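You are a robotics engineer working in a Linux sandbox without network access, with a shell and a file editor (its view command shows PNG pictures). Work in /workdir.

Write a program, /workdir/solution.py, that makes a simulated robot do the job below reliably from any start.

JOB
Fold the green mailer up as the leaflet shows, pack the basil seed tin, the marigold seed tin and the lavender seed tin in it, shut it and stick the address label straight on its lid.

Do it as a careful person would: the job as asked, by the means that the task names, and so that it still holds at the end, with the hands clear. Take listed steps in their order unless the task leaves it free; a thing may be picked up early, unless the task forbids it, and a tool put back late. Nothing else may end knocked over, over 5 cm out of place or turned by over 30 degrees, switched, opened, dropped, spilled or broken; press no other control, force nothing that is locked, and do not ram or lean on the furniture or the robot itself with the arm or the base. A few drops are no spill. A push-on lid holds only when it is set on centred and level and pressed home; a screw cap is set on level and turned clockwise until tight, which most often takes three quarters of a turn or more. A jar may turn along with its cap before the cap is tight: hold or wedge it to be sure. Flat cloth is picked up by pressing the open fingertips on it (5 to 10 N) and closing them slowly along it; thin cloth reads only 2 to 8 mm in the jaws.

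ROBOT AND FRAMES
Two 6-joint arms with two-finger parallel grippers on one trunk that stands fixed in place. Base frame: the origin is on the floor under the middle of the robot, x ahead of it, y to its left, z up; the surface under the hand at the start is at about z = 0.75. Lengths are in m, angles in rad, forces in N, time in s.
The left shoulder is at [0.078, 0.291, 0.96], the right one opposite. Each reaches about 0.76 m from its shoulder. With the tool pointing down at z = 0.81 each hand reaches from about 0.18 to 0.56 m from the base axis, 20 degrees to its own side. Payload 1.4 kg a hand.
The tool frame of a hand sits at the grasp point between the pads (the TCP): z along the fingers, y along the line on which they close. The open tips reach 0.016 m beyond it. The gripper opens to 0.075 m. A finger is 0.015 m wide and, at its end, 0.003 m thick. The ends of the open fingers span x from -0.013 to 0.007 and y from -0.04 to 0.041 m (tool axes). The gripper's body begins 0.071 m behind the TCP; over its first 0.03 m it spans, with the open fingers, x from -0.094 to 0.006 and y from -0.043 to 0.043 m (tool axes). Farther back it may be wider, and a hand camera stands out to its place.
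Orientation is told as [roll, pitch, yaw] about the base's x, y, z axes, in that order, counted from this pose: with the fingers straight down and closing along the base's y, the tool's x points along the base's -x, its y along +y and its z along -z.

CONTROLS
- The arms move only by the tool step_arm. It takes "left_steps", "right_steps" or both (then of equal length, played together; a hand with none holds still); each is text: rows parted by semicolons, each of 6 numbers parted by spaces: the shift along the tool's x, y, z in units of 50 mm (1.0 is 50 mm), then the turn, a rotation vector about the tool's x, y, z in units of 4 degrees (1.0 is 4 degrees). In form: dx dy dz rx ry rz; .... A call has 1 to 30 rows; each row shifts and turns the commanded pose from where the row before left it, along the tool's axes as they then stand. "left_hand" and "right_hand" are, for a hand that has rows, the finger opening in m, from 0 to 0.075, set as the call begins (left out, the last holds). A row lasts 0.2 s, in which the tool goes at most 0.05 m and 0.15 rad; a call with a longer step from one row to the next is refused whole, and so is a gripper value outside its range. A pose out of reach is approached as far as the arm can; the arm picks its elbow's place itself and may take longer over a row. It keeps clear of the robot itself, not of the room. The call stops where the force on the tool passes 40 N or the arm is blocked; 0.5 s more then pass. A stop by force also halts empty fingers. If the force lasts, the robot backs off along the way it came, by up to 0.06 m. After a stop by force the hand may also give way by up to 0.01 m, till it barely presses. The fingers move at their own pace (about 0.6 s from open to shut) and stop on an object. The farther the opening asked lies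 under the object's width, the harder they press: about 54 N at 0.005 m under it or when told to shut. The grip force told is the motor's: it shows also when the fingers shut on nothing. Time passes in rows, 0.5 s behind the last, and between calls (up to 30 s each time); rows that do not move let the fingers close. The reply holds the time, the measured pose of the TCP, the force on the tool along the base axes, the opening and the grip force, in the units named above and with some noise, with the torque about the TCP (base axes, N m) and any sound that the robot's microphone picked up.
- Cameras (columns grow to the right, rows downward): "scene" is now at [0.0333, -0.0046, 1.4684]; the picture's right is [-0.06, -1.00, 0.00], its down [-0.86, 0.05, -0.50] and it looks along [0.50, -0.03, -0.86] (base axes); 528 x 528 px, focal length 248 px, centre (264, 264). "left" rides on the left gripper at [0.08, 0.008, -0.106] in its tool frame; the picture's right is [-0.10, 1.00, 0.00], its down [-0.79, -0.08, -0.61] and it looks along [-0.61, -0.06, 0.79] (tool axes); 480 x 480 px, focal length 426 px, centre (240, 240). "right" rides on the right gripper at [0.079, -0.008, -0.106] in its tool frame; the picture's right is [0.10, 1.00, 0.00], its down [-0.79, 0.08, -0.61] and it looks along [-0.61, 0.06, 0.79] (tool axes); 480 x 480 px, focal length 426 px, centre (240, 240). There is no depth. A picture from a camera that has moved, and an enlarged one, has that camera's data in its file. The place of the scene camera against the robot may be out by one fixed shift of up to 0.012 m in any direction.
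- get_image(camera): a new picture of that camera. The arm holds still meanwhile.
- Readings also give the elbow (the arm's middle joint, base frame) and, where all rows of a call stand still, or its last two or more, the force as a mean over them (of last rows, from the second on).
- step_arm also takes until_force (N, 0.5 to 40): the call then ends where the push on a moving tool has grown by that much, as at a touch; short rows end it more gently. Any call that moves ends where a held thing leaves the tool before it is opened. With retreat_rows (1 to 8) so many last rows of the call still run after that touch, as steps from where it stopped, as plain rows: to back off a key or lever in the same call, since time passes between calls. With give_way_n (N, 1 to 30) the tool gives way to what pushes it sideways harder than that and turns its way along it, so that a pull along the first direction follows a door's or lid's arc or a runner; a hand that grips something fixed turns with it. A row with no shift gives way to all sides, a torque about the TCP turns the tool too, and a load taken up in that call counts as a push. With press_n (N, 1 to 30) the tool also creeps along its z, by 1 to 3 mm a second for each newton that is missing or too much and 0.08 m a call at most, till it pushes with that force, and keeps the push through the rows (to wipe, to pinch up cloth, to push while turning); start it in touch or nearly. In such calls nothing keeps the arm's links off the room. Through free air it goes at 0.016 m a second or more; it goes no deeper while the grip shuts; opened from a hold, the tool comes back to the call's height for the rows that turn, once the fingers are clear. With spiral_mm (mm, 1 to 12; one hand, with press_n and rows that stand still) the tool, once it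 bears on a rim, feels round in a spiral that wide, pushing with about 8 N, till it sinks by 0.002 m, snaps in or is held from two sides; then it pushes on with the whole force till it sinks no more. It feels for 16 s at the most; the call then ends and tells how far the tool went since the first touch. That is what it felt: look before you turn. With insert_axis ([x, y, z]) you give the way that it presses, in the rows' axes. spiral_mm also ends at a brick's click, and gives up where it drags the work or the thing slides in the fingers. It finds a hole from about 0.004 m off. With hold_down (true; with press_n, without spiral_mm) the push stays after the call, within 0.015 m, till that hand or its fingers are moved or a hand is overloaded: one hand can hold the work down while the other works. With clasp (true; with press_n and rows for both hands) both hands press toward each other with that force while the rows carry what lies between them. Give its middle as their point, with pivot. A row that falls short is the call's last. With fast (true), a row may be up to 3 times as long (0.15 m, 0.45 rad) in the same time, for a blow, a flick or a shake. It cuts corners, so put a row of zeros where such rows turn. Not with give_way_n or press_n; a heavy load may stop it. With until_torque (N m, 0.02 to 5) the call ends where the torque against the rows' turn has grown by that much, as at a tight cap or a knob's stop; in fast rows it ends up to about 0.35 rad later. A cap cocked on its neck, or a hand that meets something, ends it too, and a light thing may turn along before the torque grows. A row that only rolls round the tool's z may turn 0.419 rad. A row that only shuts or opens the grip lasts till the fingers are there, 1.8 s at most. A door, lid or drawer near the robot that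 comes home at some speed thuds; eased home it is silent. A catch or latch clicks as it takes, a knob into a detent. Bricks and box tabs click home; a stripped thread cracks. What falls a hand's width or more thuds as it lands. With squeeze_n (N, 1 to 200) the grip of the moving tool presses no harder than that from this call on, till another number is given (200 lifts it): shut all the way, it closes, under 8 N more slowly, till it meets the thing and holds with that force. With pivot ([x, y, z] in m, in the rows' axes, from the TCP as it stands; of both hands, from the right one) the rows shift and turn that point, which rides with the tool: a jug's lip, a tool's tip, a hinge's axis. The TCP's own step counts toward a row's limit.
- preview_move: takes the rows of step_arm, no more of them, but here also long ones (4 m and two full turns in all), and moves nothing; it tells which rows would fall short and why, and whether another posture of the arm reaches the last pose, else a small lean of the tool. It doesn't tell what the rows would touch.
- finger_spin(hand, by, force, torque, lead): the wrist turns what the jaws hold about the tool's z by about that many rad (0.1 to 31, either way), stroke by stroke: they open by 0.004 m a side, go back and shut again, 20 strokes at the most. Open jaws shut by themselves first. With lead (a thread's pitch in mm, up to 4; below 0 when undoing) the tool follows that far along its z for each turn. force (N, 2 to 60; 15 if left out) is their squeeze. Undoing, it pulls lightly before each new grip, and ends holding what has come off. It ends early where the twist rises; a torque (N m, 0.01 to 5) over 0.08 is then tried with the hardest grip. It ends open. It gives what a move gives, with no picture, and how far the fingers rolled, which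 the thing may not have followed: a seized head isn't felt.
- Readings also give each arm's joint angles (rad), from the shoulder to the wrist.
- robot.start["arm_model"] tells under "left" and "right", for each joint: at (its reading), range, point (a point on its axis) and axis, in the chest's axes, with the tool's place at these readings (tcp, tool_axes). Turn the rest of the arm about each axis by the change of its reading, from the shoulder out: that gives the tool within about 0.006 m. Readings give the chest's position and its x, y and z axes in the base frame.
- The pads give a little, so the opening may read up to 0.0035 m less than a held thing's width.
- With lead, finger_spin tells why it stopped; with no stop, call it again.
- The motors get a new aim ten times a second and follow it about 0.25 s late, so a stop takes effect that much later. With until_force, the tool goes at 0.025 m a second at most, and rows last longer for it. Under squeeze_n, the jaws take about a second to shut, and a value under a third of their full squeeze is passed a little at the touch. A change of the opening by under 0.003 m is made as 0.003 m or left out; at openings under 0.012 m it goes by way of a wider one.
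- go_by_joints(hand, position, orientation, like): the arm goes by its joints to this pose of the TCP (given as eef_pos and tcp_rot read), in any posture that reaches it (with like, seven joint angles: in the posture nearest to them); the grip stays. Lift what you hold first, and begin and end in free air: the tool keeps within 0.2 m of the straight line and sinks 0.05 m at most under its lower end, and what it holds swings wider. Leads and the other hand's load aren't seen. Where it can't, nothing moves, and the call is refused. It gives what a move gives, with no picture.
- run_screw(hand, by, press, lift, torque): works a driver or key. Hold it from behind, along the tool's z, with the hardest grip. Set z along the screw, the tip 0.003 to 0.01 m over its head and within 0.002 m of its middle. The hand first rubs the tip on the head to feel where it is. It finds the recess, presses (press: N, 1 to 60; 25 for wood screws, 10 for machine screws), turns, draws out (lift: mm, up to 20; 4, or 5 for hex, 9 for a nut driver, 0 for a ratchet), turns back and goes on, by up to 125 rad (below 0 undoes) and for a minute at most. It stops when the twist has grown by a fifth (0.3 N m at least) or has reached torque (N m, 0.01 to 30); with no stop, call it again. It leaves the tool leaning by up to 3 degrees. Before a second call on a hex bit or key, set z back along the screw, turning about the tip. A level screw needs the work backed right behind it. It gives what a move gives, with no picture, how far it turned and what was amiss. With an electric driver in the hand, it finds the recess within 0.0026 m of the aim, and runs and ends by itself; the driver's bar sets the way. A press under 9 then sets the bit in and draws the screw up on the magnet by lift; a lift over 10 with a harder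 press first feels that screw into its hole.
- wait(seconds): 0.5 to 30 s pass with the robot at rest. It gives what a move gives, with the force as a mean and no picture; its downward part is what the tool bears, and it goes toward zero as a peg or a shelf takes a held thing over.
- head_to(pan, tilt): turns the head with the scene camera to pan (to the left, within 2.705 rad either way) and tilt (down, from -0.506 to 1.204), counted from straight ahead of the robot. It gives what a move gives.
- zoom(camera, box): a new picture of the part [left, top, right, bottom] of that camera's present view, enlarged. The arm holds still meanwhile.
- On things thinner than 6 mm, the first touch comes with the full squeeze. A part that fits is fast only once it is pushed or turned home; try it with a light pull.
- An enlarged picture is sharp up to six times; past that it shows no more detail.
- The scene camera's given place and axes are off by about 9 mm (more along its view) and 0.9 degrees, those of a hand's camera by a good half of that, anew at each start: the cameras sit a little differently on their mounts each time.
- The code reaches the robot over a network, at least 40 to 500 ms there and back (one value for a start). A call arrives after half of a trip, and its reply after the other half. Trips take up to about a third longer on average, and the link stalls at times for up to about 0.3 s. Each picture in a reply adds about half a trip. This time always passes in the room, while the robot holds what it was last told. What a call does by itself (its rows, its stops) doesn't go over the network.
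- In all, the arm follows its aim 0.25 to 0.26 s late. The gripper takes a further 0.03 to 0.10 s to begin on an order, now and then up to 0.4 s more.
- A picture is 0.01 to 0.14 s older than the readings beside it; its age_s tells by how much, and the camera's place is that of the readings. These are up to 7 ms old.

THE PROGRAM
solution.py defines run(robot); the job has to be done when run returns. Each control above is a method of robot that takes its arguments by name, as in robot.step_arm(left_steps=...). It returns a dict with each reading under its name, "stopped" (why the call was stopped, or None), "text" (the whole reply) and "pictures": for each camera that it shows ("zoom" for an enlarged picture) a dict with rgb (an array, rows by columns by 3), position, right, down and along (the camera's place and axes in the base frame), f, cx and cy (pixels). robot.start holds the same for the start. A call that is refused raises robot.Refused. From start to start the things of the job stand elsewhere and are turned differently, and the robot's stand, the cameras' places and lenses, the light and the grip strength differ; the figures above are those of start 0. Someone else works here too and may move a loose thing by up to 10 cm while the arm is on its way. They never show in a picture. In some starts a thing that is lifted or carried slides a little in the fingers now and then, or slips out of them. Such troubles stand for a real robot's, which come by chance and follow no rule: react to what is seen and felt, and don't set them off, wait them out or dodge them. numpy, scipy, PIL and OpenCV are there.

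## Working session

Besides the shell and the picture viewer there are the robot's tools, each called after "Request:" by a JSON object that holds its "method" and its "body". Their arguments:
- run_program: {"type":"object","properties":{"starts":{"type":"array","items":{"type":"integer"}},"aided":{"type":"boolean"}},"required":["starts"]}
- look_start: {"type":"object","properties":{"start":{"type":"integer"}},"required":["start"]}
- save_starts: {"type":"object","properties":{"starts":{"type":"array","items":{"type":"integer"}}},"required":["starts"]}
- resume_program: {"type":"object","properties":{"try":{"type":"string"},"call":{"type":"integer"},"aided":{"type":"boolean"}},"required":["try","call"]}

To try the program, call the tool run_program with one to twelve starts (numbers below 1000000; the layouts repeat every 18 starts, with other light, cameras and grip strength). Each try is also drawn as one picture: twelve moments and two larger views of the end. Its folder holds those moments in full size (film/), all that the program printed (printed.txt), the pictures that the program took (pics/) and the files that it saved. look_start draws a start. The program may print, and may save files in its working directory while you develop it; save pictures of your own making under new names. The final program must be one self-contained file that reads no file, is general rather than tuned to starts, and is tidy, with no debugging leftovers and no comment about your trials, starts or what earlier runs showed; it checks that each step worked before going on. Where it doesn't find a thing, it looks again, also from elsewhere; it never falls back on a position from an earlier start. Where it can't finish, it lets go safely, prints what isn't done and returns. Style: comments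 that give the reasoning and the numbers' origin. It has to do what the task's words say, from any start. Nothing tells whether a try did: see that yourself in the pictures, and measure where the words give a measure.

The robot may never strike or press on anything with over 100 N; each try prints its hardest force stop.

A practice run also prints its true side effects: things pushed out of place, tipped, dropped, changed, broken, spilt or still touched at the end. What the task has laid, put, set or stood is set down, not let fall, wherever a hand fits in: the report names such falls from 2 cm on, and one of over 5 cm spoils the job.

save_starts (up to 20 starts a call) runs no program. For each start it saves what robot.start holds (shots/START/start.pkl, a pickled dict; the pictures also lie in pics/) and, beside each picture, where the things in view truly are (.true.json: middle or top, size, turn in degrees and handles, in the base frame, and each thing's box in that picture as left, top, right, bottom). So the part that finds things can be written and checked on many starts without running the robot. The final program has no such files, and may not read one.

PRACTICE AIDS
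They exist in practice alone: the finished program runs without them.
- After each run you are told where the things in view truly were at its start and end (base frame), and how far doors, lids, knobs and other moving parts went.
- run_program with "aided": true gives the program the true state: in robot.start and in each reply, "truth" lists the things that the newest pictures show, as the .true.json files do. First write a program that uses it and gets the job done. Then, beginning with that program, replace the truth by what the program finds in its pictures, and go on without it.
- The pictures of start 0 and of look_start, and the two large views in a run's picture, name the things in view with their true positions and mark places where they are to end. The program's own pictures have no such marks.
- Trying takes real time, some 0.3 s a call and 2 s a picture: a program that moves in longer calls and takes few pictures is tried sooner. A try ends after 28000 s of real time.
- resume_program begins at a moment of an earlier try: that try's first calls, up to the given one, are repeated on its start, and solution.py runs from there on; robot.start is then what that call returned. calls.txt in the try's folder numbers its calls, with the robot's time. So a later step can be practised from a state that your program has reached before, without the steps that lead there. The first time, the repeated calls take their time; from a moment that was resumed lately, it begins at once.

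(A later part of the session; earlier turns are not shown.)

```bash
cd /workdir; cat src/c_sight.py src/c_things.py
```

```text
# ---------------------------------------------------------------- seeing the mailer

def blobs(mask):
    """The connected parts of a mask, the largest first."""
    count, labels, stats, _ = cv2.connectedComponentsWithStats(mask.astype(np.uint8))
    return [labels == k for k in 1 + np.argsort(-stats[1:, cv2.CC_STAT_AREA])[:12]]


def disc(radius):
    return cv2.getStructuringElement(cv2.MORPH_ELLIPSE, (2 * int(round(radius)) + 1,) * 2)


def tidy(mask, bridge, speck):
    """Closes gaps and then drops specks, each up to the given radius in pixels."""
    return cv2.morphologyEx(cv2.morphologyEx(mask.astype(np.uint8), cv2.MORPH_CLOSE, disc(bridge)), cv2.MORPH_OPEN, disc(speck)) > 0


def sample(image, pixels):
    return map_coordinates(image, [pixels[..., 1], pixels[..., 0]], order=1, mode="nearest")


class Picture:
    """place is the camera's pose in the base frame, with z along its view."""

    def __init__(self, data, place):
        self.place, self.f, self.centre = place, data["f"], np.array([data["cx"], data["cy"]]) - .5
        self.rgb = cv2.GaussianBlur(np.asarray(data["rgb"], np.float32), (0, 0), .7)
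        red, self.level, blue = np.moveaxis(self.rgb, -1, 0)
        self.excess = self.level - (red + blue) / 2
        # The card reads about 0.35 on this scale in light and in shade, table and robot 0 or less.
        self.green = (self.level - np.maximum(red, blue)) / (self.level + 15) > .1

    def project(self, points, place=None):
        seen = apply(inverse(self.place if place is None else place), points)
        return self.centre + self.f * seen[..., :2] / np.maximum(seen[..., 2:], 1)

    def cast(self, pixels, z):
        """The points at height z that are seen at these pixels."""
        pixels = np.asarray(pixels, float)
        rays = np.concatenate([(pixels - self.centre) / self.f, np.ones_like(pixels[..., :1])], -1) @ self.place[:3, :3].T
        return self.place[:3, 3] + rays * (z - self.place[2, 3]) / rays[..., 2:]

    def scale(self, point):
        """Pixels per mm at a point."""
        return self.f / apply(inverse(self.place), point)[2]

    def shows(self, pixels):
        return ((pixels > 3) & (pixels < len(self.rgb) - 4)).all(-1)

    def top_view(self, xs, ys, z):
        """Colours on a level grid; rows go with xs and columns with ys."""
        pixels = self.project(np.stack(np.broadcast_arrays(xs[:, None], ys, z), -1)).astype(np.float32)
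        return cv2.remap(self.rgb, pixels, None, cv2.INTER_LINEAR)

    def mailer(self):
        """The largest green patch; the card's tan cut edges are bridged."""
        found = blobs(tidy(self.green, 2, 1))
        if not found:
            raise Trouble("the mailer is not in view")
        return found[0]

    def silhouette(self, frame, angles):
        poses, mask = panel_poses(angles), np.zeros(self.green.shape, np.uint8)
        for name, (_, _, _, outline) in PANELS.items():
            cv2.fillConvexPoly(mask, np.int32(self.project(apply(frame @ poses[name], outline)) * 8), 1, shift=3)
        return mask > 0


def blank_map():
    """The number of the panel at each mm of the flat blank, whose origin is at (300, 300)."""
    ys, xs = np.mgrid[-300:300, -300:300]
    numbers = np.full(xs.shape, -1)
    for number, (_, _, _, outline) in enumerate(PANELS.values()):
        inside = [(b[0] - a[0]) * (ys - a[1]) >= (b[1] - a[1]) * (xs - a[0]) for a, b in zip(outline, np.roll(outline, -1, 0))]
        numbers[np.all(inside, 0)] = number
    return numbers


BLANK = blank_map()


def panel_at(points):
    index = np.clip(np.rint(np.nan_to_num(points[..., :2])) + 300, 0, 599).astype(int)
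    return BLANK[index[..., 1], index[..., 0]]


def edge_samples():
    """Points 6 apart round each panel: the panel's number, the point, the edge's direction, and whether it is cut."""
    rows = []
    for number, (_, _, _, outline) in enumerate(PANELS.values()):
        for a, b in zip(outline, np.roll(outline, -1, 0)):
            count = int(np.linalg.norm(b - a) / 6)
            rows += [(number, a + (b - a) * (k + .5) / count, unit(b - a)) for k in range(count)]
    numbers, points, directions = map(np.array, zip(*rows))
    beyond, names = panel_at(points + 1.2 * np.cross(directions, Z)), list(PANELS)
    hinged = [b >= 0 and (PANELS[names[a]][0] == names[b] or PANELS[names[b]][0] == names[a]) for a, b in zip(numbers, beyond)]
    return numbers, points, directions, ~np.array(hinged)


EDGE_PANEL, EDGE_POINT, EDGE_DIRECTION, EDGE_CUT = edge_samples()


def stacked_poses(angles):
    return np.array(list(panel_poses(angles).values()))


def carried(poses, points):
    """Each point moved by its own pose."""
    return np.einsum("nij,nj->ni", poses[:, :3, :3], points) + poses[:, :3, 3]


class Edges:
    """The edges of the mailer that a camera should see, and what its picture has near them.
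    camera is that camera's pose in the box frame."""

    def __init__(self, picture, camera, angles, radius):
        poses, eye = stacked_poses(angles), camera[:3, 3]
        undo = np.linalg.inv(poses)
        eyes = apply(undo, eye[None])

        def first_card(points):
            """How far along the ray to each point (1 is at the point) it first meets the card."""
            rays = apply(undo, points) - eyes
            way = (MID - eyes[..., 2]) / np.where(np.abs(rays[..., 2]) < 1e-9, 1e-9, rays[..., 2])
            return np.where(panel_at(eyes + way[..., None] * rays) == np.arange(len(poses))[:, None], way, np.inf).min(0)

        # The green ends at the rim of the face that is turned to the camera.
        facing = np.sign(eyes[:, 0, 2] - MID)[EDGE_PANEL]
        flat = EDGE_POINT + np.outer(facing, Z)
        points = carried(poses[EDGE_PANEL], flat)
        rays = points - eye
        depth = np.linalg.norm(rays, axis=1)
        outward = np.cross(rays, carried(poses[EDGE_PANEL], flat + EDGE_DIRECTION) - points) * facing[:, None]
        outward /= np.linalg.norm(outward, axis=1)[:, None]
        pixels = picture.project(points, camera)
        outer = np.isinf(first_card(points + 2 * outward)) & np.isinf(first_card(points + 4.5 * outward))
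        keep = (first_card(points) > 1 - 3 / depth) & picture.shows(pixels) & (outer | EDGE_CUT)
        normals = picture.project(points + outward, camera) - pixels
        self.panel, self.flat, self.outer, self.pixels = EDGE_PANEL[keep], flat[keep], outer[keep], pixels[keep]
        self.normals = normals[keep] / np.linalg.norm(normals[keep], axis=1)[:, None]

        # Across an outer edge the green ends. Across an inner one, it is broken by the tan cut or changes its shade.
        offsets = np.arange(-radius - 1.5, radius + 1.6, .5)
        lines = self.pixels[:, None] + offsets[:, None] * self.normals[:, None]
        excess, level = sample(picture.excess, lines), sample(picture.level, lines)
        ending = (excess[:, :-4] - excess[:, 4:]) / (excess.max(1, keepdims=True).clip(0) + 6)
        shading = np.abs(level[:, :-4] - level[:, 4:]) / (level.max(1, keepdims=True) + 10)
        response = np.where(self.outer[:, None], ending, np.maximum(ending, 1.5 * shading)) * (excess[:, :-4] > .05 * level[:, :-4] + 1)
        offsets = offsets[2:-2]
        best = 1 + (response * np.exp(-.8 * (offsets / radius) ** 2))[:, 1:-1].argmax(1)
        before, self.strength, after = (response[np.arange(len(best)), best + k] for k in (-1, 0, 1))
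        self.offsets = offsets[best] + .5 * np.clip(.5 * (before - after) / np.minimum(before - 2 * self.strength + after, -1e-6), -1, 1)
        self.picture, self.found = picture, self.strength > np.where(self.outer, .25, .15)

    def misses(self, camera, angles, which):
        """How far (pixels) the edges of a mailer in this state lie from those that were found."""
        pixels = self.picture.project(carried(stacked_poses(angles)[self.panel[which]], self.flat[which]), camera)
        return ((pixels - self.pixels[which]) * self.normals[which]).sum(1) - self.offsets[which]


def fit_camera(picture, frame, reach):
    """The camera's pose in the box frame from the outline of the flat blank, which is sought within reach
    pixels, and the covariance of that pose (as a nudge in the box frame). None if the outline does not fit."""
    camera = inverse(frame) @ picture.place
    for radius in [r for r in (45, 45, 30, 20, 12, 8, 5, 3, 3) if r <= reach]:
        edges = Edges(picture, camera, {}, radius)
        which = edges.outer & edges.found
        if which.sum() < 25:
            return None
        fit = least_squares(lambda x: np.r_[edges.misses(nudge(x) @ camera, {}, which), x * (.1 if radius > 10 else .01)],
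                            np.zeros(6), loss="cauchy", f_scale=max(.4, radius / 5))
        camera = nudge(fit.x) @ camera
    if (np.abs(fit.fun[:-6]) < 1).sum() < max(25, .7 * which.sum()):
        return None
    # Neighbouring points err alike, so each counts as a whole pixel off.
    return camera, np.linalg.inv(fit.jac.T @ fit.jac)


def find_mailer(picture, angles, yaws):
    """A rough frame for the mailer from its green patch alone."""
    patch = picture.mailer()

    def middle(mask):
        return picture.cast(np.argwhere(mask).mean(0)[::-1], TABLE_Z)[:2]

    target, options = middle(patch), []
    for yaw in yaws:
        at = target
        for _ in range(2):
            at = at + target - middle(picture.silhouette(box_frame(*at, yaw), angles))
        options.append(((picture.silhouette(box_frame(*at, yaw), angles) ^ patch).sum(), *at, yaw))
    return box_frame(*min(options)[1:])


def refine_mailer(picture, frame, angles, free, radii):
    """Frame and the free angles fitted to the edges found within ever smaller radii (pixels)."""
    start = np.r_[place_of(frame), [angles[name] for name in free]]

    def state(x):
        return inverse(box_frame(*x[:3])) @ picture.place, {**angles, **dict(zip(free, x[3:]))}

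    x = start
    for radius in radii:
        edges = Edges(picture, *state(x), radius)
        weights = np.where(edges.outer, 1, .6)[edges.found]
        x = least_squares(lambda x: np.r_[edges.misses(*state(x), edges.found) * weights, (x - start) * .03], x,
                          loss="cauchy", f_scale=max(.6, radius / 5), max_nfev=6).x
    return box_frame(*x[:3]), state(x)[1]


# ---------------------------------------------------------------- seeing the other things
# Sizes and heights were measured on enlarged pictures.

TRAY_SIDE, TRAY_FLOOR, TRAY_RIM = 170, 24, 31
TIN_RADIUS, TIN_HEIGHT, TIN_RING = 21, 17, 17.7  # a white ring is printed round the name on each lid
TIN_HUES = {"basil": 125, "marigold": 29, "lavender": 282, "tomato": 3}
FEEDER_TOP = 75


def rectangles(mask, xs, ys):
    """Middle, short and long side, direction of the long side and filled share of each patch of a top view."""
    step = xs[1] - xs[0]
    for contour in cv2.findContours(mask.astype(np.uint8), cv2.RETR_EXTERNAL, cv2.CHAIN_APPROX_NONE)[0]:
        if len(contour) * step > 100:
            corners = cv2.boxPoints(cv2.minAreaRect(contour))[:, ::-1] * step + (xs[0], ys[0])
            short, long = sorted(np.diff(corners[:3], axis=0), key=np.linalg.norm)
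            sides = np.linalg.norm([short, long], axis=1)
            yield corners.mean(0), sides, unit([*long, 0]) * np.sign(long[0] or 1), cv2.contourArea(contour) * step ** 2 / sides.prod()


def axes_round(point, half, step):
    return [np.arange(middle - half, middle + half, step) for middle in point[:2]]


def first_step(xs, steps, least):
    """Where the first great step lies; each of the steps spans 10 of the xs. The last x if there is none."""
    first = np.argmax(steps > least)
    return xs[5 + first + np.argmax(steps[first:first + 12])] if steps.max() > least else xs[-1]


def find_table_edge(picture, frame):
    """The first line across the whole table on the way from the mailer to the robot, whose plate hides all within 195."""
    xs = np.arange(frame[0, 3] - 20, 194, -1.0)
    light = np.log(picture.top_view(xs, np.arange(-450, 350, 4.0), TABLE_Z) + 10)
    return first_step(xs, np.abs(np.median(light[10:] - light[:-10], axis=1)).max(-1), .12)


def find_leaflet(picture, frame):
    """The x at which the wide, pale leaflet stands; only clutter lies beyond."""
    xs = np.arange(frame[0, 3] + 100, 900, 1.0)
    light = np.log(np.percentile(picture.top_view(xs, np.arange(-600, 400, 4.0), TABLE_Z).min(-1), 75, axis=1) + 10)
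    return first_step(xs, light[10:] - light[:-10], .25)


def find_tray(picture):
    """The pose of the one square of its size that is coloured like wood."""
    xs, ys = np.arange(150, 800, 2.0), np.arange(-650, 650, 2.0)
    red, green, blue = np.moveaxis(picture.top_view(xs, ys, TABLE_Z + TRAY_RIM), -1, 0)
    wood = tidy((red - blue > .33 * red + 8) & (green < red), 3, 1)
    options = [(np.abs(sides - TRAY_SIDE).max(), *middle, *ahead) for middle, sides, ahead, _ in rectangles(wood, xs, ys)]
    if not options or min(options)[0] > 35:
        raise Trouble("the tray is not in view")
    _, x, y, *ahead = min(options)
    return pose(np.c_[ahead, cross(Z, ahead), Z], (x, y, TABLE_Z))


def find_tins(picture, near, half, floor):
    """{name: foot} of the tins that stand within half of a point, on something floor above the table."""
    step, top = .5, TABLE_Z + floor + TIN_HEIGHT
    xs, ys = axes_round(near, half + TIN_RADIUS, step)
    view = picture.top_view(xs, ys, top)
    pale = np.log(view.min(-1) + 20)
    lines = np.clip(cv2.GaussianBlur(pale, (0, 0), .5 / step) - cv2.GaussianBlur(pale, (0, 0), 1.6 / step), -.04, .04) / .04
    radius = np.hypot(*np.mgrid[-50:51, -50:51]) * step
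    ring, beside = np.abs(radius - TIN_RING) < .6, np.abs(np.abs(radius - TIN_RING) - 1.8) < .6
    match = cv2.filter2D(lines, -1, ring / ring.sum() / 2 - beside / beside.sum() / 2)
    found = {}
    for _ in range(4):
        row, column = np.unravel_index(match.argmax(), match.shape)
        if match[row, column] < .3:
            break
        away = np.hypot(xs[:, None] - xs[row], ys - ys[column])
        colour = np.median(view[away < TIN_RING - 2], axis=0)
        hue = cv2.cvtColor(colour[None, None] / 255, cv2.COLOR_RGB2HSV)[0, 0, 0]
        name = min(TIN_HUES, key=lambda name: abs((TIN_HUES[name] - hue + 180) % 360 - 180))
        found.setdefault(name, np.array([xs[row], ys[column], TABLE_Z + floor]))
        if globals().get('VERBOSE'): print('      ring %.2f hue %.0f' % (match[row, column], hue), name)  #D
        match[away < 1.7 * TIN_RADIUS] = 0
    return found


def find_label(picture, near, half, z):
    """The pose of the label if it lies level at about this height, with x along it and away from the
    robot, and how much larger than life it looks."""
    step = max(.5, half / 300)
    xs, ys = axes_round(near, half, step)
    pale = picture.top_view(xs, ys, z).min(-1)
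    options = []
    for share in (.5, .7):
        white = pale > share * np.percentile(pale, 99.7) + (1 - share) * np.median(pale)
        for middle, sides, ahead, filled in rectangles(tidy(white, 3 / step, 2 / step), xs, ys):
            ratios = sides / (2 * LABEL_HALF[:2])
            if np.abs(ratios - 1).max() < .15 and filled > .8:
                options.append((share + np.ptp(ratios) - filled, *middle, ratios.mean(), *ahead))
    if not options:
        raise Trouble("the label is not in view")
    _, x, y, ratio, *ahead = min(options)
    return pose(np.c_[ahead, cross(Z, ahead), Z], (x, y, z)), ratio


# ---------------------------------------------------------------- calibration

class Calibration:
    """Fits the errors of the arms' readings and of the three cameras' places to views of the flat blank."""
    SCENE = np.array([10, 10, 14, 16, 16, 16])  # spread of the scene camera's place (mm, mrad), after the task's figures

    def __init__(self, arms, scene):
        self.arms, self.given, self.scene = arms, scene, scene
        self.views, self.places, self.errors = [], np.zeros((0, 3)), np.zeros(54)

    def new_place(self, frame, *fit):
        """The scene camera has found the blank at a new place."""
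        self.places = np.vstack([self.places, place_of(frame)])
        self.add(0, None, *fit)

    def forget(self, first, last):
        del self.views[first:last]
        self.solve()

    @property
    def frame(self):
        return box_frame(*self.places[-1])

    def add(self, side, q, camera, covariance):
        """side is 0 for the scene camera. An arm strays from its model by about 1 mm and 3 mrad."""
        stray = np.diag([1, 1, 1, 9, 9, 9]) * (1 if side else .05)
        self.views.append((side, q, camera, np.linalg.cholesky(np.linalg.inv(covariance + stray)).T, len(self.places) - 1))
        self.solve()

    def use(self, x):
        self.errors, self.places = x[:54], x[54:].reshape(-1, 3)
        self.scene = self.given @ nudge(x[:6] * self.SCENE)
        for arm, errors in zip(self.arms.values(), x[6:54].reshape(2, -1)):
            arm.set_errors(errors)

    def solve(self):
        def misfit(x):
            self.use(x)
            rows = [self.errors, (x - start)[54:] / 100]
            for side, q, camera, weight, number in self.views:
                place = self.arms[side].camera(q) if side else self.scene
                row = weight @ nudge_of(inverse(box_frame(*self.places[number])) @ place @ inverse(camera))
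                rows.append(row / (1 + row @ row / 40) ** .25)  # a view that fits badly counts less
            return np.concatenate(rows)

        start = np.r_[self.errors, self.places.ravel()]
        self.use(least_squares(misfit, start, max_nfev=4).x)


def survey_views(arm, frame, obstacles, count):
    """Joint angles for views of the blank's outline, as unlike as can be; the first sees the most of it."""
    random, options = np.random.default_rng(1), []
    outline = apply(frame, EDGE_POINT[EDGE_CUT])
    for _ in range(4000):
        back = lean(*random.uniform(-48, 48, 2))
        tip = hand_pose(apply(frame, random.uniform((-170, -110, 60), (170, 200, 230))), back, random.normal(size=3))
        q, room = arm.closed_form(tip)
        seen = apply(inverse(tip @ inverse(TIP) @ arm.lens), outline)
        across, down = seen[:, :2].T / seen[:, 2].clip(1)
        # The fingers fill the lower part of the picture.
        points = ((np.abs(across) < .5) & (down > -.5) & (down < -.05 + .5 * np.abs(across))).sum()
        if room > .25 and points > 60 and obstacles.clearance(arm, q, 75) > 40:
            options.append((points, *q))
    if len(options) < count:
        raise Trouble(f"the {arm.name} hand has no view of the mailer")
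    options = np.array(sorted(options, reverse=True))[:, 1:]
    chosen = [0]
    while len(chosen) < count:
        chosen.append(cdist(options * (2, 2, 2, 1.5, 1.5, .6), options[chosen] * (2, 2, 2, 1.5, 1.5, .6)).min(1).argmax())
    tour, rest = chosen[:1], chosen[1:]
    while rest:
        tour.append(rest.pop(np.abs(options[rest] - options[tour[-1]]).max(1).argmin()))
    return options[tour]
```

```bash
cd /workdir; cat src/d_moves.py src/e_eyes.py
```

```text
# ---------------------------------------------------------------- the hands' poses, in the box frame

PARKED = np.array([-.8, -.2, 1.95, 1.15, 1.57, 0])  # joints: drawn back and swung out of the scene camera's view


def lean(right, back):
    """Direction from the fingertips to the wrist of a hand that leans by so many degrees."""
    return unit([np.tan(np.radians(right)), np.tan(np.radians(back)), 1])


def back_off(distance):
    return shift(0, 0, -distance)


def touching(point, back, camera, finger=None, width=0):
    """Pose that has at point the camera-side corner of the fingertip which lies toward finger."""
    axes = hand_pose((0, 0, 0), back, camera)
    across = 0 if finger is None else np.sign(axes[:3, 1] @ finger) * width / 2
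    return shift(*(point - apply(axes, (6, across, 0)))) @ axes


def along(keys, parts):
    keys = np.array(keys, float)
    return [a + (b - a) * f for a, b in zip(keys, keys[1:]) for f in np.linspace(0, 1, parts + 1)[1:]]


def floor_hold(side, x=30, y=0, back=0):
    """Fingertips on the floor; the hand leans out over its own side wall to leave room for the other."""
    return touching(np.array([side * x, y, 2]), lean(side * 36, back), side * X)


def drag_grips(shut):
    """Shut fingers of both hands on the flat blank or on the shut lid, far enough apart to turn it."""
    spots = [(58, 0, 51), (55, 25, 51), (55, -25, 51)] if shut else [(55, 0, 2), (110, -30, 2), (110, 30, 2), (165, 0, 2), (55, 150, 2)]
    holds = {side: [touching(np.array([side * x, y, z]), lean(side * out, -back), unit([side, -toward, 0]))
                    for x, y, z in spots for out, back, toward in ((25, 0, 0), (10, 20, 1), (25, 20, 1))] for side in (RIGHT, LEFT)}
    return [{RIGHT: (right, 0), LEFT: (left, 0)} for right in holds[RIGHT] for left in holds[LEFT]
            if apart(placed(hand_balls(0), right), placed(hand_balls(0), left)) > 25]


def wall_grips(angle):
    """Pinches on the front wall, beside its thumb notch."""
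    wall = panel_poses({"front": angle})["front"]
    return [{side: (wall @ hand_pose((x, -FLOOR_Y - 25, MID), (sin(out), -cos(out), 0), camera * X), 30)}
            for side in (RIGHT, LEFT) for camera in (1, -1) for x in (-35, 35) for out in (-15 * camera, 15 * camera, 35 * camera)]


class Edge:
    """The free edge of a flat flap. A fingertip is too blunt to get under it. So one finger presses on
    the card behind the crease, the other squeezes against the edge and lifts it by friction as the
    hand tilts; the crease keeps enough of that bend for a fingertip."""
    opening = 40

    def __init__(self, point, outward, span, camera, camera_lean):
        self.point, self.outward, self.span, self.camera = np.array(point, float), outward, span, camera
        self.upright = Z + camera * np.tan(np.radians(camera_lean))

    def pry(self, tilt):
        # Turned by 4 degrees so that the fingertip's lowest corner meets the edge first.
        heel = self.point - self.span * self.outward + 2 * Z
        flat = touching(heel, self.upright, self.camera, -self.outward, self.span + 6)
        return turn(cross(self.outward, Z), tilt, heel) @ turn(cross(self.outward, self.camera), 4, heel) @ flat

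    def lift(self, inward, z, slope=30):
        back = self.upright + self.outward * np.tan(np.radians(slope))
        return touching(self.point - inward * self.outward + z * Z, back, self.camera, self.outward, self.opening)


FRONT_EDGE = Edge((-72, -103, 0), -Y, 62, -X, 28)
HOLD_FOR_FRONT = floor_hold(RIGHT, 48, 20)
# The back wall is folded with the lid pointing to the right: the robot is then toward +x.
TUCK_EDGE = Edge((0, 253.3, 0), Y, 62, X, 10)
HOLD_FOR_BACK = touching(np.array([0, -13, 2]), lean(12, -13), X)


def side_edge(side):
    return Edge((side * 188.5, -22, 0), side * X, 46, -Y, 14)


def front_arc(angle):
    radius = np.interp(angle, [10, 60], [45, 38])
    return FRONT_EDGE.lift(WALL - radius * cos(angle), 1 + radius * sin(angle))


def lid_grasp(back, lid, x=-15, y=TUCK_Y - 11):
    """The jaws reach over the tuck onto the lid and hold both as one flat piece."""
    return panel_poses({"back": back, "lid": lid})["lid"] @ hand_pose((x, y, MID), (sin(9), cos(9), 0), X)


def ear_push(side, wall, angle, wall_angle):
    """Shut fingers on the outside of an ear of the "front" or "back" wall. A push high up would tip the
    wall inward and jam the ear on the card below it, so the tips begin low and rise. Later they sink
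    again, and their drag keeps the wall from being pushed outward."""
    out, end = np.interp(angle, [20, 80], [41, 34]), -1 if wall == "front" else 1
    ear = panel_poses({wall: wall_angle, (wall + " ear", side): angle})[wall + " ear", side]
    x, y, _ = apply(ear, (side * (EAR_X + out), end * (FLOOR_Y + 14), -5))
    at = x, y, np.interp(angle, [0, 55, 150], [11, 25, 15])
    if wall == "front":
        return hand_pose(at, lean(side * 42, np.interp(angle, [10, 150], [-18, 7])), side * X)
    # Held sideways, the hand clears the lid's wing.
    return hand_pose(at, lean(side * np.interp(angle, [40, 120], [42, 28]), np.interp(angle, [10, 150], [4, -33])), -Y)


def ear_grasp(side, wall, wall_angle):
    """Pinch from above on an ear that is folded in."""
    _, crease, axis, _ = PANELS[wall]
    end = np.sign(crease[1])
    return turn(axis, wall_angle - 90, crease) @ hand_pose((side * EAR_X, end * (FLOOR_Y - 27), 28), lean(0, -12 - 8 * end), -Y)


def inner_wall(side, outer, roll):
    """roll is the angle of the inner wall against the outer one; the narrow top takes little of it."""
    return panel_poses({("outer", side): outer, ("top", side): roll / 8, ("inner", side): roll * 7 / 8})["inner", side]


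def on_inner_wall(side, outer, roll, depth):
    return apply(inner_wall(side, outer, roll), (side * (188.5 - depth), -12, 0))


def rim_push(side, roll, overlap, off=0):
    """Shut, upright fingers with the inner wall's rim on their back, so much above the tip. Pushed
    edgewise like this, the inner wall rises and the outer wall stays flat."""
    return touching(on_inner_wall(side, 0, roll, 0) + (side * (3.5 + off), 0, -overlap), lean(0, -14), -Y)


def face_push(side, roll):
    return touching(on_inner_wall(side, 0, roll, 19), lean(side * 25, -14), -Y, -side * X, 6)


def inner_grasp(side, outer, roll):
    return inner_wall(side, outer, roll) @ hand_pose((side * 166.5, -6, MID), (side * cos(14), -sin(14), 0), -Y)


def straddle(side, outer, height, slope, width):
    """The outer finger's tip on the outer wall, height from its crease; the other finger is over the box."""
    at = apply(turn(-side * Y, outer, (side * FLOOR_X, 0, MID)), (side * (FLOOR_X + height), -12, 0))
    return touching(at, lean(side * slope, -14), -Y, side * X, width)


def ridge_press(side, swing, height, width=58):
    """The inner finger keeps the rolled wall shut with its straight edge, while the open hand swings
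    round it by so many degrees until the other finger stands over the wall's ridge."""
    back = lean(side * np.interp(swing, [0, 80], [0, -4]), np.interp(swing, [0, 60], [-14, -28]))
    return touching(np.array([side * 80.5, -18, height]), back, (side * sin(swing), -cos(swing), 0), (-side, -1, 0), width)


def ridge_hold(side, y=0):
    """The sloping side of the shut fingers lies on a finished side wall, the hand well outside the box."""
    return hand_pose((side * 87, y, 52), lean(side * 34, 0), (-side * cos(35), -sin(35), 0)) @ shift(13, 0, 9)


def lid_poses(opened, tuck=0):
    """The panels with the tray finished and the lid opened by so many degrees; 90 is upright."""
    return panel_poses({"back": 90, "lid": 90 - opened, "tuck": tuck})


def tuck_grasp(side, out, opened=90, tuck=0):
    """Pinch over the tuck's rim; the hand leans out to its own side by so many degrees."""
    return lid_poses(opened, tuck)["tuck"] @ hand_pose((side * (out - 10), TUCK_Y + 19, MID), (side * sin(out), cos(out), 0), side * X)


def over_tuck(side, out, opened, tuck):
    """The open jaws stand upright over the tuck's rim, the back finger the nearer to it."""
    rim, upright = (apply(lid_poses(*angles)["tuck"], TUCK_EDGE.point) for angles in ((opened, tuck), (90, 0)))
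    return shift(*(rim - upright + (opened - 90) * np.array([0, -.3, .1]))) @ tuck_grasp(side, out)


def wing_push(side, angle):
    """Shut fingers on the outside of a wing of the upright lid."""
    wing = panel_poses({"back": 90, ("wing", side): angle})["wing", side]
    at = apply(wing, (side * (WING_X + np.interp(angle, [20, 80], [26, 29])), LID_Y + 60, -5))
    return hand_pose(at, lean(side * 52, np.interp(angle, [0, 150], [8, -35])), side * X)


def lid_push(side, opened, width, forward):
    """The back finger is on the lid's outside, 27 from the tuck's crease, or hooks that crease while
    the lid leans back. The hand leans forward by so many degrees."""
    lid = lid_poses(opened)["lid"]
    at = apply(lid, (side * 10, TUCK_Y - 27, 0)) if opened < 90 else apply(lid, (side * 10, TUCK_Y, 0)) - np.interp(opened, [90, 130], [27, 20]) * Z
    return touching(at, lean(side * 22, -forward), side * X, Y, width)


def wedge(opened, tuck):
    """The arguments of lid_push that put the front fingertip on the tuck, as far from the crease."""
    return opened, 54 * cos(tuck / 2) + 2, tuck / 2 - opened


def tin_grasp(foot, toward):
    """Pinch on a tin that stands at foot; the hand leans 25 degrees toward its camera's side."""
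    return hand_pose(np.add(foot, 6 * Z), Z + np.tan(np.radians(25)) * np.array(toward), np.array(toward))


# The first tin goes to the back, the others in front of it on either side: 7 apart and clear of the wings.
TIN_PLACES = {"basil": tin_grasp((0, 20, 2), -Y), "marigold": tin_grasp((43, -5, 2), -X),
              "lavender": tin_grasp((-43, -5, 2), (-cos(20), -sin(20), 0))}


# The leaflet has the label 20 right of the lid's middle, its long side from front to back.
LABEL_HALF = np.array([30, 47.5, 0])
LABEL_AT = np.array([20, FLOOR_Y - (TUCK_Y - LID_Y) / 2, 51])
LABEL_GRIPS = [(40, 1, 0), (45, 1, 0), (40, 1, 10), (45, 1, 10), (40, 1, 20)]  # pitch, camera and swing, the best first


def label_pinch(tip, ahead, pitch, camera, swing):
    """The jaws on the end of a label that runs toward ahead. They slope by pitch and are swung in their
    own plane; camera is 1 to have the camera on the left."""
    return hand_pose(tip, Z * sin(pitch) - ahead * cos(pitch), camera * cross(Z, ahead)) @ turn(Y, swing)


def label_lay(slope, grip, free=80):
    """The label's far end is on the lid, and its free length rises to the jaws at this slope."""
    return label_pinch(LABEL_AT + (0, LABEL_HALF[1] - free * cos(slope), free * sin(slope)), Y, *grip)


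def lid_touch(side, x, y, out=25, back=0):
    return touching(LABEL_AT + (x, y, 0), lean(side * out, back), side * X)


# ---------------------------------------------------------------- keeping track

WORKPLACE = np.array([420, -60, TABLE_Z])  # the middle of what the two arms reach
ROBOT = [block((-30, 0, 700), (90, 90, 1400)), block((50, 0, 825), (240, 850, 80))]  # its pole and its shoulders' plate


class Watcher(Body):
    """Knows the room. frame and angles are the mailer as it was last seen, or as a step should have left it."""

    def __init__(self, robot):
        super().__init__(robot)
        self.arms = {side: hand.arm for side, hand in self.hands.items()}
        self.frame, self.angles, self.calibration = None, dict.fromkeys(PANELS, 0), None
        # Until the table has been seen, the hands keep above anything that may stand on it.
        self.table, self.things = block((700, 0, TABLE_Z + 30), (1000, 3000, 200)), {}

    def blocks(self):
        mailer = [] if self.frame is None else mailer_blocks(self.frame, self.angles)
        return [self.table, *ROBOT, *self.things.values(), *mailer]

    def park(self, *sides):
        for side in sides:
            if np.abs(self.hands[side].goal - PARKED).max() > .01:
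                self.travel(side, PARKED, self.blocks())

    def zoom(self, point, half):
        """An enlarged scene picture that spans half to either side of a point."""
        lens, seen = self.robot.start["pictures"]["scene"], apply(inverse(self.calibration.scene), point)
        size = len(lens["rgb"])
        radius = int(np.clip(half * lens["f"] / seen[2], size / 12, size / 2))
        u, v = np.clip(seen[:2] / seen[2] * lens["f"] + (lens["cx"], lens["cy"]), radius, size - radius).astype(int).tolist()
        data = self.robot.zoom(camera="scene", box=[u - radius, v - radius, u + radius, v + radius])["pictures"]["zoom"]
        self.last = data  #D
        return Picture(data, self.calibration.scene)

    def overview(self):
        return self.zoom(WORKPLACE, 660)

    def hand_picture(self, side):
        """A picture of the hand's camera, and the joint readings that go with it."""
        arm, data = self.arms[side], self.robot.get_image(camera=NAME[side])["pictures"][NAME[side]]
        q = arm.refine(camera_pose(data) @ inverse(arm.lens) @ TIP, self.hands[side].q)
        q = q - PLAY * self.hands[side].lead / SLACK
        self.last = data  #D
        return Picture(data, arm.camera(q)), q

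    def sight_blank(self):
        """Finds the flat blank with the scene camera, and tells whether it still lies where it lay."""
        for _ in range(3):
            frame = find_mailer(self.overview(), {}, range(-180, 180, 6))
            picture = self.zoom(apply(frame, (0, 60, 0)), 290)
            frame, _ = refine_mailer(picture, frame, {}, [], (20, 12, 6, 3))
            fit = fit_camera(picture, frame, 12)
            if fit:
                frame = box_frame(*place_of(self.calibration.scene @ inverse(fit[0])))
                if self.frame is not None and (gap(frame, self.frame) < np.array([4, 1])).all():
                    return True
                self.calibration.new_place(frame, *fit)
                self.frame = self.calibration.frame
                return False
        raise Trouble("the flat mailer is not in view")

    def calibrate(self, side):
        """The readings put a hand up to 25 mm from where it is, so each arm views the blank from many sides."""
        for _ in range(3):
            known = len(self.calibration.views)
            for q in survey_views(self.arms[side], self.frame, self.obstacles(side, self.blocks()), 16):
                try:
                    self.travel(side, q, self.blocks())
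                except Trouble:
                    continue
                self.call("wait", seconds=.5)
                picture, q = self.hand_picture(side)
                fit = fit_camera(picture, self.frame, 45 if len(self.calibration.views) < known + 3 else 20)
                callog(self, side, picture, q, fit)  #D
                if fit:
                    self.calibration.add(side, q, *fit)
                    self.frame = self.calibration.frame
            self.park(side)
            count = len(self.calibration.views)
            if not self.sight_blank():
                self.calibration.forget(known, count)
                self.frame = self.calibration.frame
            elif count - known >= 10:
                return
        raise Trouble(f"the {NAME[side]} arm could not be measured against the mailer")

    def see_room(self):
        """The table's edge, and what the arms and the mailer have to keep away from."""
        picture = self.overview()
        self.edge = find_table_edge(picture, self.frame)
        self.table = block((self.edge + 500, 0, TABLE_Z - 50), (1000, 3000, 100))
        self.things["leaflet"] = block((find_leaflet(picture, self.frame) + 70, 0, TABLE_Z + 150), (140, 1000, 400))
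        self.see_tray(picture)
        self.see_feeder(picture)

    def see_tray(self, picture):
        self.tray = find_tray(picture)
        self.things["tray"] = block(self.tray @ shift(0, 0, 20), (TRAY_SIDE + 6, TRAY_SIDE + 6, 42))

    def see_feeder(self, picture):
        rough, _ = find_label(picture, WORKPLACE, 650, TABLE_Z + FEEDER_TOP)
        self.label, _ = find_label(self.zoom(rough[:3, 3], 110), rough[:3, 3], 90, TABLE_Z + FEEDER_TOP)
        self.things["feeder"] = block(self.label @ shift(24, 0, -FEEDER_TOP / 2), (145, 120, FEEDER_TOP))

    def survey(self):
        self.park(RIGHT, LEFT)
        self.call("head_to", pan=-.08, tilt=1.05)  # toward the workplace
        self.calibration = Calibration(self.arms, camera_pose(self.robot.get_image(camera="scene")["pictures"]["scene"]))
        self.sight_blank()
        self.see_room()
        for side in (RIGHT, LEFT):
            self.calibrate(side)
        self.see_room()

    def view_mailer(self):
        self.watched = apply(self.frame, (0, 50, 40)), 270
        picture = self.zoom(*self.watched)
        self.was_green = cv2.dilate(picture.green.astype(np.uint8), disc(6 * picture.scale(self.watched[0]))) > 0
        return picture

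    def glance(self):
        """Someone may move the mailer while a hand is on its way. The arms hide some green, but add none."""
        picture = self.zoom(*self.watched)
        scale = picture.scale(self.watched[0])
        near = cv2.dilate(picture.silhouette(self.frame, self.angles).astype(np.uint8), disc(40 * scale)) > 0
        area = tidy(picture.green & near & ~self.was_green, 0, 1.5).sum() / scale ** 2
        glancelog(self, area)  #D
        if area > 250:
            raise Trouble("the mailer has been moved")
```

```bash
cd /workdir; sed -n 1,300p src/e_job.py
```

```text
# ---------------------------------------------------------------- the job

class Worker(Watcher):
    """Moves in the box frame."""

    def go(self, side, goal, width=None):
        self.travel(side, self.frame @ goal, self.blocks(), width)

    def to(self, side, *goals, **options):
        self.move({side: [self.frame @ goal for goal in goals]}, **options)

    def force_to(self, side, goals, limit, **options):
        self.follow({side: [self.frame @ goal for goal in goals]}, limit, **options)

    def at(self, side):
        return inverse(self.frame) @ self.hands[side].wanted

    def reach(self, side, goal):
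        """Along the fingers to a pose close to something: the last of the way slowly."""
        self.to(side, goal @ back_off(12))
        self.settle(side, rounds=2)
        self.to(side, goal, step=4, keep=True)

    def lift_off(self, side, height=70):
        self.press(side, 0 * Z, rows=3)
        self.to(side, shift(0, 0, height) @ self.at(side))

    def let_go_floor(self, side):
        self.press(side, 0 * Z, rows=3)
        self.to(side, shift(0, 0, 15) @ self.at(side) @ back_off(65))

    def set_down(self, side, goal, width, force, above=65):
        """Puts the fingertips on the card and presses."""
        self.go(side, shift(0, 0, above) @ goal, width)
        if not self.hands[-side].push.any():
            self.glance()
        self.to(side, shift(0, 0, 7) @ goal)
        self.settle(side)
        self.to(side, goal, step=4, keep=True)
        self.press(side, -force * Z)

    def place_for(self, needs):
        """Brings the mailer to where both arms can do the next step."""
        for _ in range(6):
            placer = Placer(self.arms, [*ROBOT, *self.things.values()], self.edge, 50 if self.angles["tuck"] > 60 else 20)
            card, now = card_points(self.angles), place_of(self.frame)
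            goal, rating = placer.best(now, needs, card)
            say('place', now.round(), '%.2f' % placer.rate(now, needs, card), goal.round(), '%.2f' % rating)  #D
            if placer.rate(now, needs, card) > np.clip(.6 * rating, .15, .6):
                return
            shut = self.angles["lid"] > 70
            grips = wall_grips(self.angles["front"]) if self.angles["front"] > 60 and not shut else drag_grips(shut)
            way, grip = placer.way(now, goal, grips, card)
            (self.carry if len(grip) == 1 else self.drag)(box_frame(*way.T), grip)
            self.look()
        raise Trouble("the mailer could not be brought within reach")

    def slide(self, frames, grip):
        self.follow({side: [frame @ tip for frame in frames[1:]] for side, (tip, _) in grip.items()}, 6, step=12, rows=5, free=Z)
        for side in grip:
            self.settle(side, 6, within=2, free=Z)
        self.frame = frames[-1]
        log(self, 'slid', *grip)  #D

    def drag(self, frames, grip):
        for side, (tip, width) in grip.items():
            self.set_down(side, tip, width, 5, above=40)
        self.slide(frames, grip)
        for side in grip:
            self.lift_off(side, 40)
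        self.park(*grip)

    def carry(self, frames, grip):
        (side, (tip, width)), = grip.items()
        self.go(side, tip @ back_off(50), width)
        self.glance()
        self.to(side, tip)
        self.settle(side)
        self.grip(side, 0)
        log(self, 'pinched', side)  #D
        # Lifted a little, the blank slides on its far end and nothing digs in.
        self.slide(frames, {side: (shift(0, 0, 4) @ tip, 0)})
        self.to(side, tip, keep=True)
        self.grip(side, width)
        self.to(side, tip @ back_off(50))
        self.park(side)

    def pry(self, side, edge, tilt=28):
        """The finger with the greater load stays put, and that has to be the heel. If the jaws close
        too far, the way the hand was drawn tells which finger slid and so how to lean it next time."""
        hand, first = self.hands[side], 0
        for _ in range(4):
            self.set_down(side, edge.pry(first), edge.span + 6, 25, above=30)
            before = hand.tip[:3, 3]
            self.grip(side, 0, squeeze=9)
            drawn = (hand.tip[:3, 3] - before) @ self.frame[:3, :3] @ edge.outward
            log(self, 'squeezed %.1f' % drawn, side)  #D
            if hand.width > edge.span - 12:
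                self.to(side, *[edge.pry(first + a) for a in (1, 2, 3, 4, 5, 6, 8, tilt)], step=4, keep=True)
                self.call("wait", seconds=3)
            log(self, 'pried', side)  #D
            caught = hand.width > edge.span - 16
            self.grip(side, edge.span + 12)
            self.lift_off(side, 25)
            log(self, 'pry rest', side)  #D
            if caught:
                return
            first += 2 if drawn > 2 else -2
        raise Trouble("the edge of a flap could not be pried up")

    def get_under(self, side, edge, slope=30):
        """Feels for the table beside the pried edge, then slides a fingertip just above it under the edge."""
        self.to(side, edge.lift(-9, 25, slope), widths={side: edge.opening})
        self.to(side, edge.lift(-9, 6, slope))
        self.settle(side)
        self.to(side, edge.lift(-9, -2, slope), step=4, keep=True)
        z = float(np.clip(-self.hands[side].lag[2], -1, 6))
        log(self, 'touch z=%.1f' % z, side)  #D
        self.to(side, edge.lift(-9, z, slope), keep=True)
        self.force_to(side, [edge.lift(4, z, slope)], 4, step=4, free=Z)
        self.settle(side, free=Z)
        log(self, 'under', side)  #D


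class Job(Worker):
    def __init__(self, robot):
        super().__init__(robot)
        self.packed, self.labelled = {}, False

    def fold_front(self):
        edge = FRONT_EDGE
        poses = (edge.pry(28), 62), (edge.pry(0), 68), (edge.lift(-9, 0), 40), (front_arc(90), 40), (front_arc(145), 40)
        self.place_for([{RIGHT: (HOLD_FOR_FRONT, 20), LEFT: worker} for worker in poses])
        self.set_down(RIGHT, HOLD_FOR_FRONT, 20, 20)
        self.pry(LEFT, edge)
        self.get_under(LEFT, edge)
        self.force_to(LEFT, [front_arc(a) for a in np.linspace(10, 142, 27)], 12)
        self.settle(LEFT, 12)
        snap(self, 'set', LEFT, RIGHT)  #D
        self.call("wait", seconds=10)
        self.to(LEFT, *[front_arc(a) for a in range(130, 69, -10)])
        self.to(LEFT, shift(0, -10, 50) @ self.at(LEFT))
        self.angles["front"] = 86
        self.lift_off(RIGHT)
        self.park(LEFT, RIGHT)

    def fold_back(self):
        edge = TUCK_EDGE
        poses = (edge.pry(28), 62), (edge.pry(0), 68), (edge.lift(-9, 0, 35), 40), (lid_grasp(30, 22), 40), (lid_grasp(150, -82), 2)
        self.place_for([{LEFT: (HOLD_FOR_BACK, 0), RIGHT: worker} for worker in poses])
        self.set_down(LEFT, HOLD_FOR_BACK, 0, 18)
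        self.pry(RIGHT, edge)
        self.get_under(RIGHT, edge, 35)

        def lifted(back, deep, width=40):
            rim = apply(panel_poses({"back": back, "lid": .72 * back, "tuck": 9})["tuck"], edge.point)
            tip = edge.lift(edge.point[1] - rim[1], rim[2], 35)
            return tip @ shift(0, np.sign(tip[1, 1]) * (40 - width) / 2, deep)

        self.force_to(RIGHT, [lifted(a, 8) for a in (3, 8, 14, 20, 26)], 4, step=12, rows=3)
        snap(self, 'lifted', RIGHT, LEFT, at=(0, 120, 60))  #D
        self.to(RIGHT, lifted(26, 58), step=8)
        self.settle(RIGHT)
        snap(self, 'deep', RIGHT, at=(0, 120, 60))  #D
        self.to(RIGHT, lifted(26, 58, 10), widths={RIGHT: 12}, step=6)
        self.grip(RIGHT, 0)
        snap(self, 'pinched', RIGHT, at=(0, 120, 60))  #D
        # Pulled straight, back wall and lid tell how far from the floor's crease the jaws hold.
        x = self.at(RIGHT)[0, 3]
        self.force_to(RIGHT, [lid_grasp(60, 0, x)], 6, step=10)
        self.press(RIGHT, self.frame[:3, :3] @ (0, 3, 5))
        held = inverse(self.frame) @ self.hands[RIGHT].tip
        y = FLOOR_Y + np.hypot(held[1, 3] - FLOOR_Y, held[2, 3] - MID)
        say('felt', x, y)  #D
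        self.press(RIGHT, 0 * Z, rows=2)

        def holding(*keys):
            return [lid_grasp(back, lid, x, y) for back, lid in along(keys, 6)]

        keys = [(60, 0), (110, -48), (152, -83)]
        self.force_to(RIGHT, holding(*keys), 12, step=10)
        self.settle(RIGHT, 12)
        log(self, 'set', RIGHT, LEFT)  #D
        self.call("wait", seconds=10)
        self.to(RIGHT, *holding(keys[-1], (86, -38)))
        log(self, 'back', RIGHT)  #D
        self.grip(RIGHT, 40)
        self.to(RIGHT, self.at(RIGHT) @ back_off(75))
        self.angles.update(back=86, lid=-38)
        self.lift_off(LEFT)
        self.park(RIGHT, LEFT)

    def fold_ear(self, side, wall):
        def sweep(first, last):
            return [ear_push(side, wall, a, self.angles[wall]) for a in np.linspace(first, last, 2 + int(abs(last - first) / 10))]

        holder, poses = floor_hold(-side), sweep(min(self.angles[wall + " ear", side], 60) - 21, 155)
        self.place_for([{-side: (holder, 30), side: (tip, 0)} for tip in (poses[0] @ back_off(65), *poses[::6], poses[-1])])
        self.set_down(-side, holder, 30, 12)
        self.go(side, poses[0] @ back_off(65), 0)
        self.reach(side, poses[0])
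        log(self, 'behind', side)  #D
        self.force_to(side, poses[1:], 6, rows=3)
        self.settle(side, 6)
        log(self, 'ear', side)  #D
        self.call("wait", seconds=10)
        self.to(side, *[shift(0, 0, 13 - tip[2, 3]) @ tip for tip in sweep(145, 65)])
        self.to(side, self.at(side) @ back_off(55))
        self.angles[wall + " ear", side] = 88
        self.lift_off(-side)
        self.park(side, -side)

    def stand_wall(self, side, wall):
        now = self.angles[wall]
        self.go(side, ear_grasp(side, wall, now) @ back_off(45), 36)
        self.reach(side, ear_grasp(side, wall, now))
        self.grip(side, 0)
        self.force_to(side, [ear_grasp(side, wall, a) for a in np.linspace(now, 94, 5)], 6)
        self.settle(side, 6)
        log(self, 'stood', side)  #D
        self.grip(side, 30)
        self.to(side, self.at(side) @ back_off(45))
        self.angles[wall] = 88
        log(self, 'left', side)  #D

    def side_needs(self, side):
        edge, holder = side_edge(side), (floor_hold(-side, back=8), 30)
        poses = [(edge.pry(28), 52), (edge.pry(0), 52), (rim_push(side, 9, 6, 9), 0), (inner_grasp(side, 60, 45), 0),
                 (straddle(side, 10, 44, 36, 74), 74), (straddle(side, 90, 18, 0, 7), 7)]
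        return ([{-side: holder, side: worker} for worker in poses] +
                [{-side: (self.far_hold(-side), 0), side: (ridge_press(side, swing, 30), 58)} for swing in (0, 82)])

    def far_hold(self, side):
        return ridge_hold(side) if self.angles["outer", side] > 80 else floor_hold(side, 125)

    def crease_roll(self, side):
        self.pry(side, side_edge(side))
        beside = rim_push(side, 9, 6, 9)
        self.to(side, shift(0, 0, 25) @ beside, widths={side: 0})
        self.to(side, shift(0, 0, 6) @ beside)
        self.settle(side)
        self.to(side, shift(0, 0, -5) @ beside, step=4, keep=True)
        z = float(np.clip(-3 - self.hands[side].lag[2], -3, 3))
        log(self, 'touch z=%.1f' % z, side)  #D
        self.to(side, shift(0, 0, z) @ beside, keep=True)
        self.force_to(side, [shift(0, 0, z) @ rim_push(side, 9, 6)], 4, step=4, free=Z)
        self.press(side, -4 * side * self.frame[:3, 0])
        self.force_to(side, [rim_push(side, roll, 6) for roll in range(15, 51, 7)], 8)
        log(self, 'r50', side)  #D
        # From 60 degrees on the rim can slide up the finger, which is then safe from slipping over it.
        self.force_to(side, [rim_push(side, *key) for key in along([(50, 6), (62, 9), (80, 20)], 2)], 8, step=5)
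        log(self, 'r78', side)  #D
        self.force_to(side, [face_push(side, roll) for roll in (105, 116, 127, 138, 149, 160)], 8, rows=3, pushes={side: 0 * Z})
        log(self, 'r160', side)  #D
        self.call("wait", seconds=10)
        self.to(side, *[face_push(side, roll) for roll in range(145, 69, -15)])
        self.to(side, self.at(side) @ back_off(45))
        self.angles["inner", side] = 87
        log(self, 'released', side)  #D

    def lift_outer_wall(self, side):
        self.go(side, inner_grasp(side, 0, 86) @ back_off(45), 36)
        self.reach(side, inner_grasp(side, 0, 86))
        self.grip(side, 0)
        self.force_to(side, [inner_grasp(side, *key) for key in along([(0, 86), (60, 45)], 7)], 6, rows=3)
        log(self, 'lifted', side)  #D
        self.call("wait", seconds=6)
        self.to(side, *[inner_grasp(side, *key) for key in along([(60, 45), (28, 78)], 4)])
        self.grip(side, 30)
        self.to(side, self.at(side) @ back_off(40))
        self.angles.update({("outer", side): 32, ("inner", side): 78})
        log(self, 'let go', side)  #D

    def close_side(self, side):
        first = shift(side * 8, 0, 0) @ straddle(side, 18, 40, 36, 74)
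        self.go(side, first @ back_off(60), 74)
        self.reach(side, first)
        self.force_to(side, [straddle(side, outer, 37, 36, 74) for outer in range(20, 91, 10)], 6, rows=3)
        log(self, 'upright', side)  #D
        for key in along([(37, 36, 74), (37, 36, 56), (35, 25, 42), (26, 16, 36), (24, 7, 24), (24, 0, 7)], 2):
            self.force_to(side, [straddle(side, 90, *key)], 8, step=4, rows=3, widths={side: key[2]})
        self.grip(side, 0)
        log(self, 'squeezed', side, -side)  #D
        self.angles.update({("outer", side): 90, ("top", side): 90, ("inner", side): 90})

    def press_home(self, side):
        self.press(side, -4 * Z)
        self.let_go_floor(-side)
        self.set_down(-side, self.far_hold(-side), 0, 10, above=40)
        log(self, 'far hold', -side)  #D
        for width in (14, 28, 43, 58):
            self.force_to(side, [ridge_press(side, 0, 34, width)], 5, step=4, rows=4, widths={side: width}, pushes={side: 0 * Z})
        log(self, 'opened', side)  #D
        self.force_to(side, [ridge_press(side, swing, 35) for swing in (20, 40, 60, 82)], 5, rows=3)
        outward = 3 * side * self.frame[:3, 0]
        self.press(side, outward)
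        snap(self, 'swung', side, at=(side * 90, 0, 30), half=120)  #D
        self.click_home(side)
```

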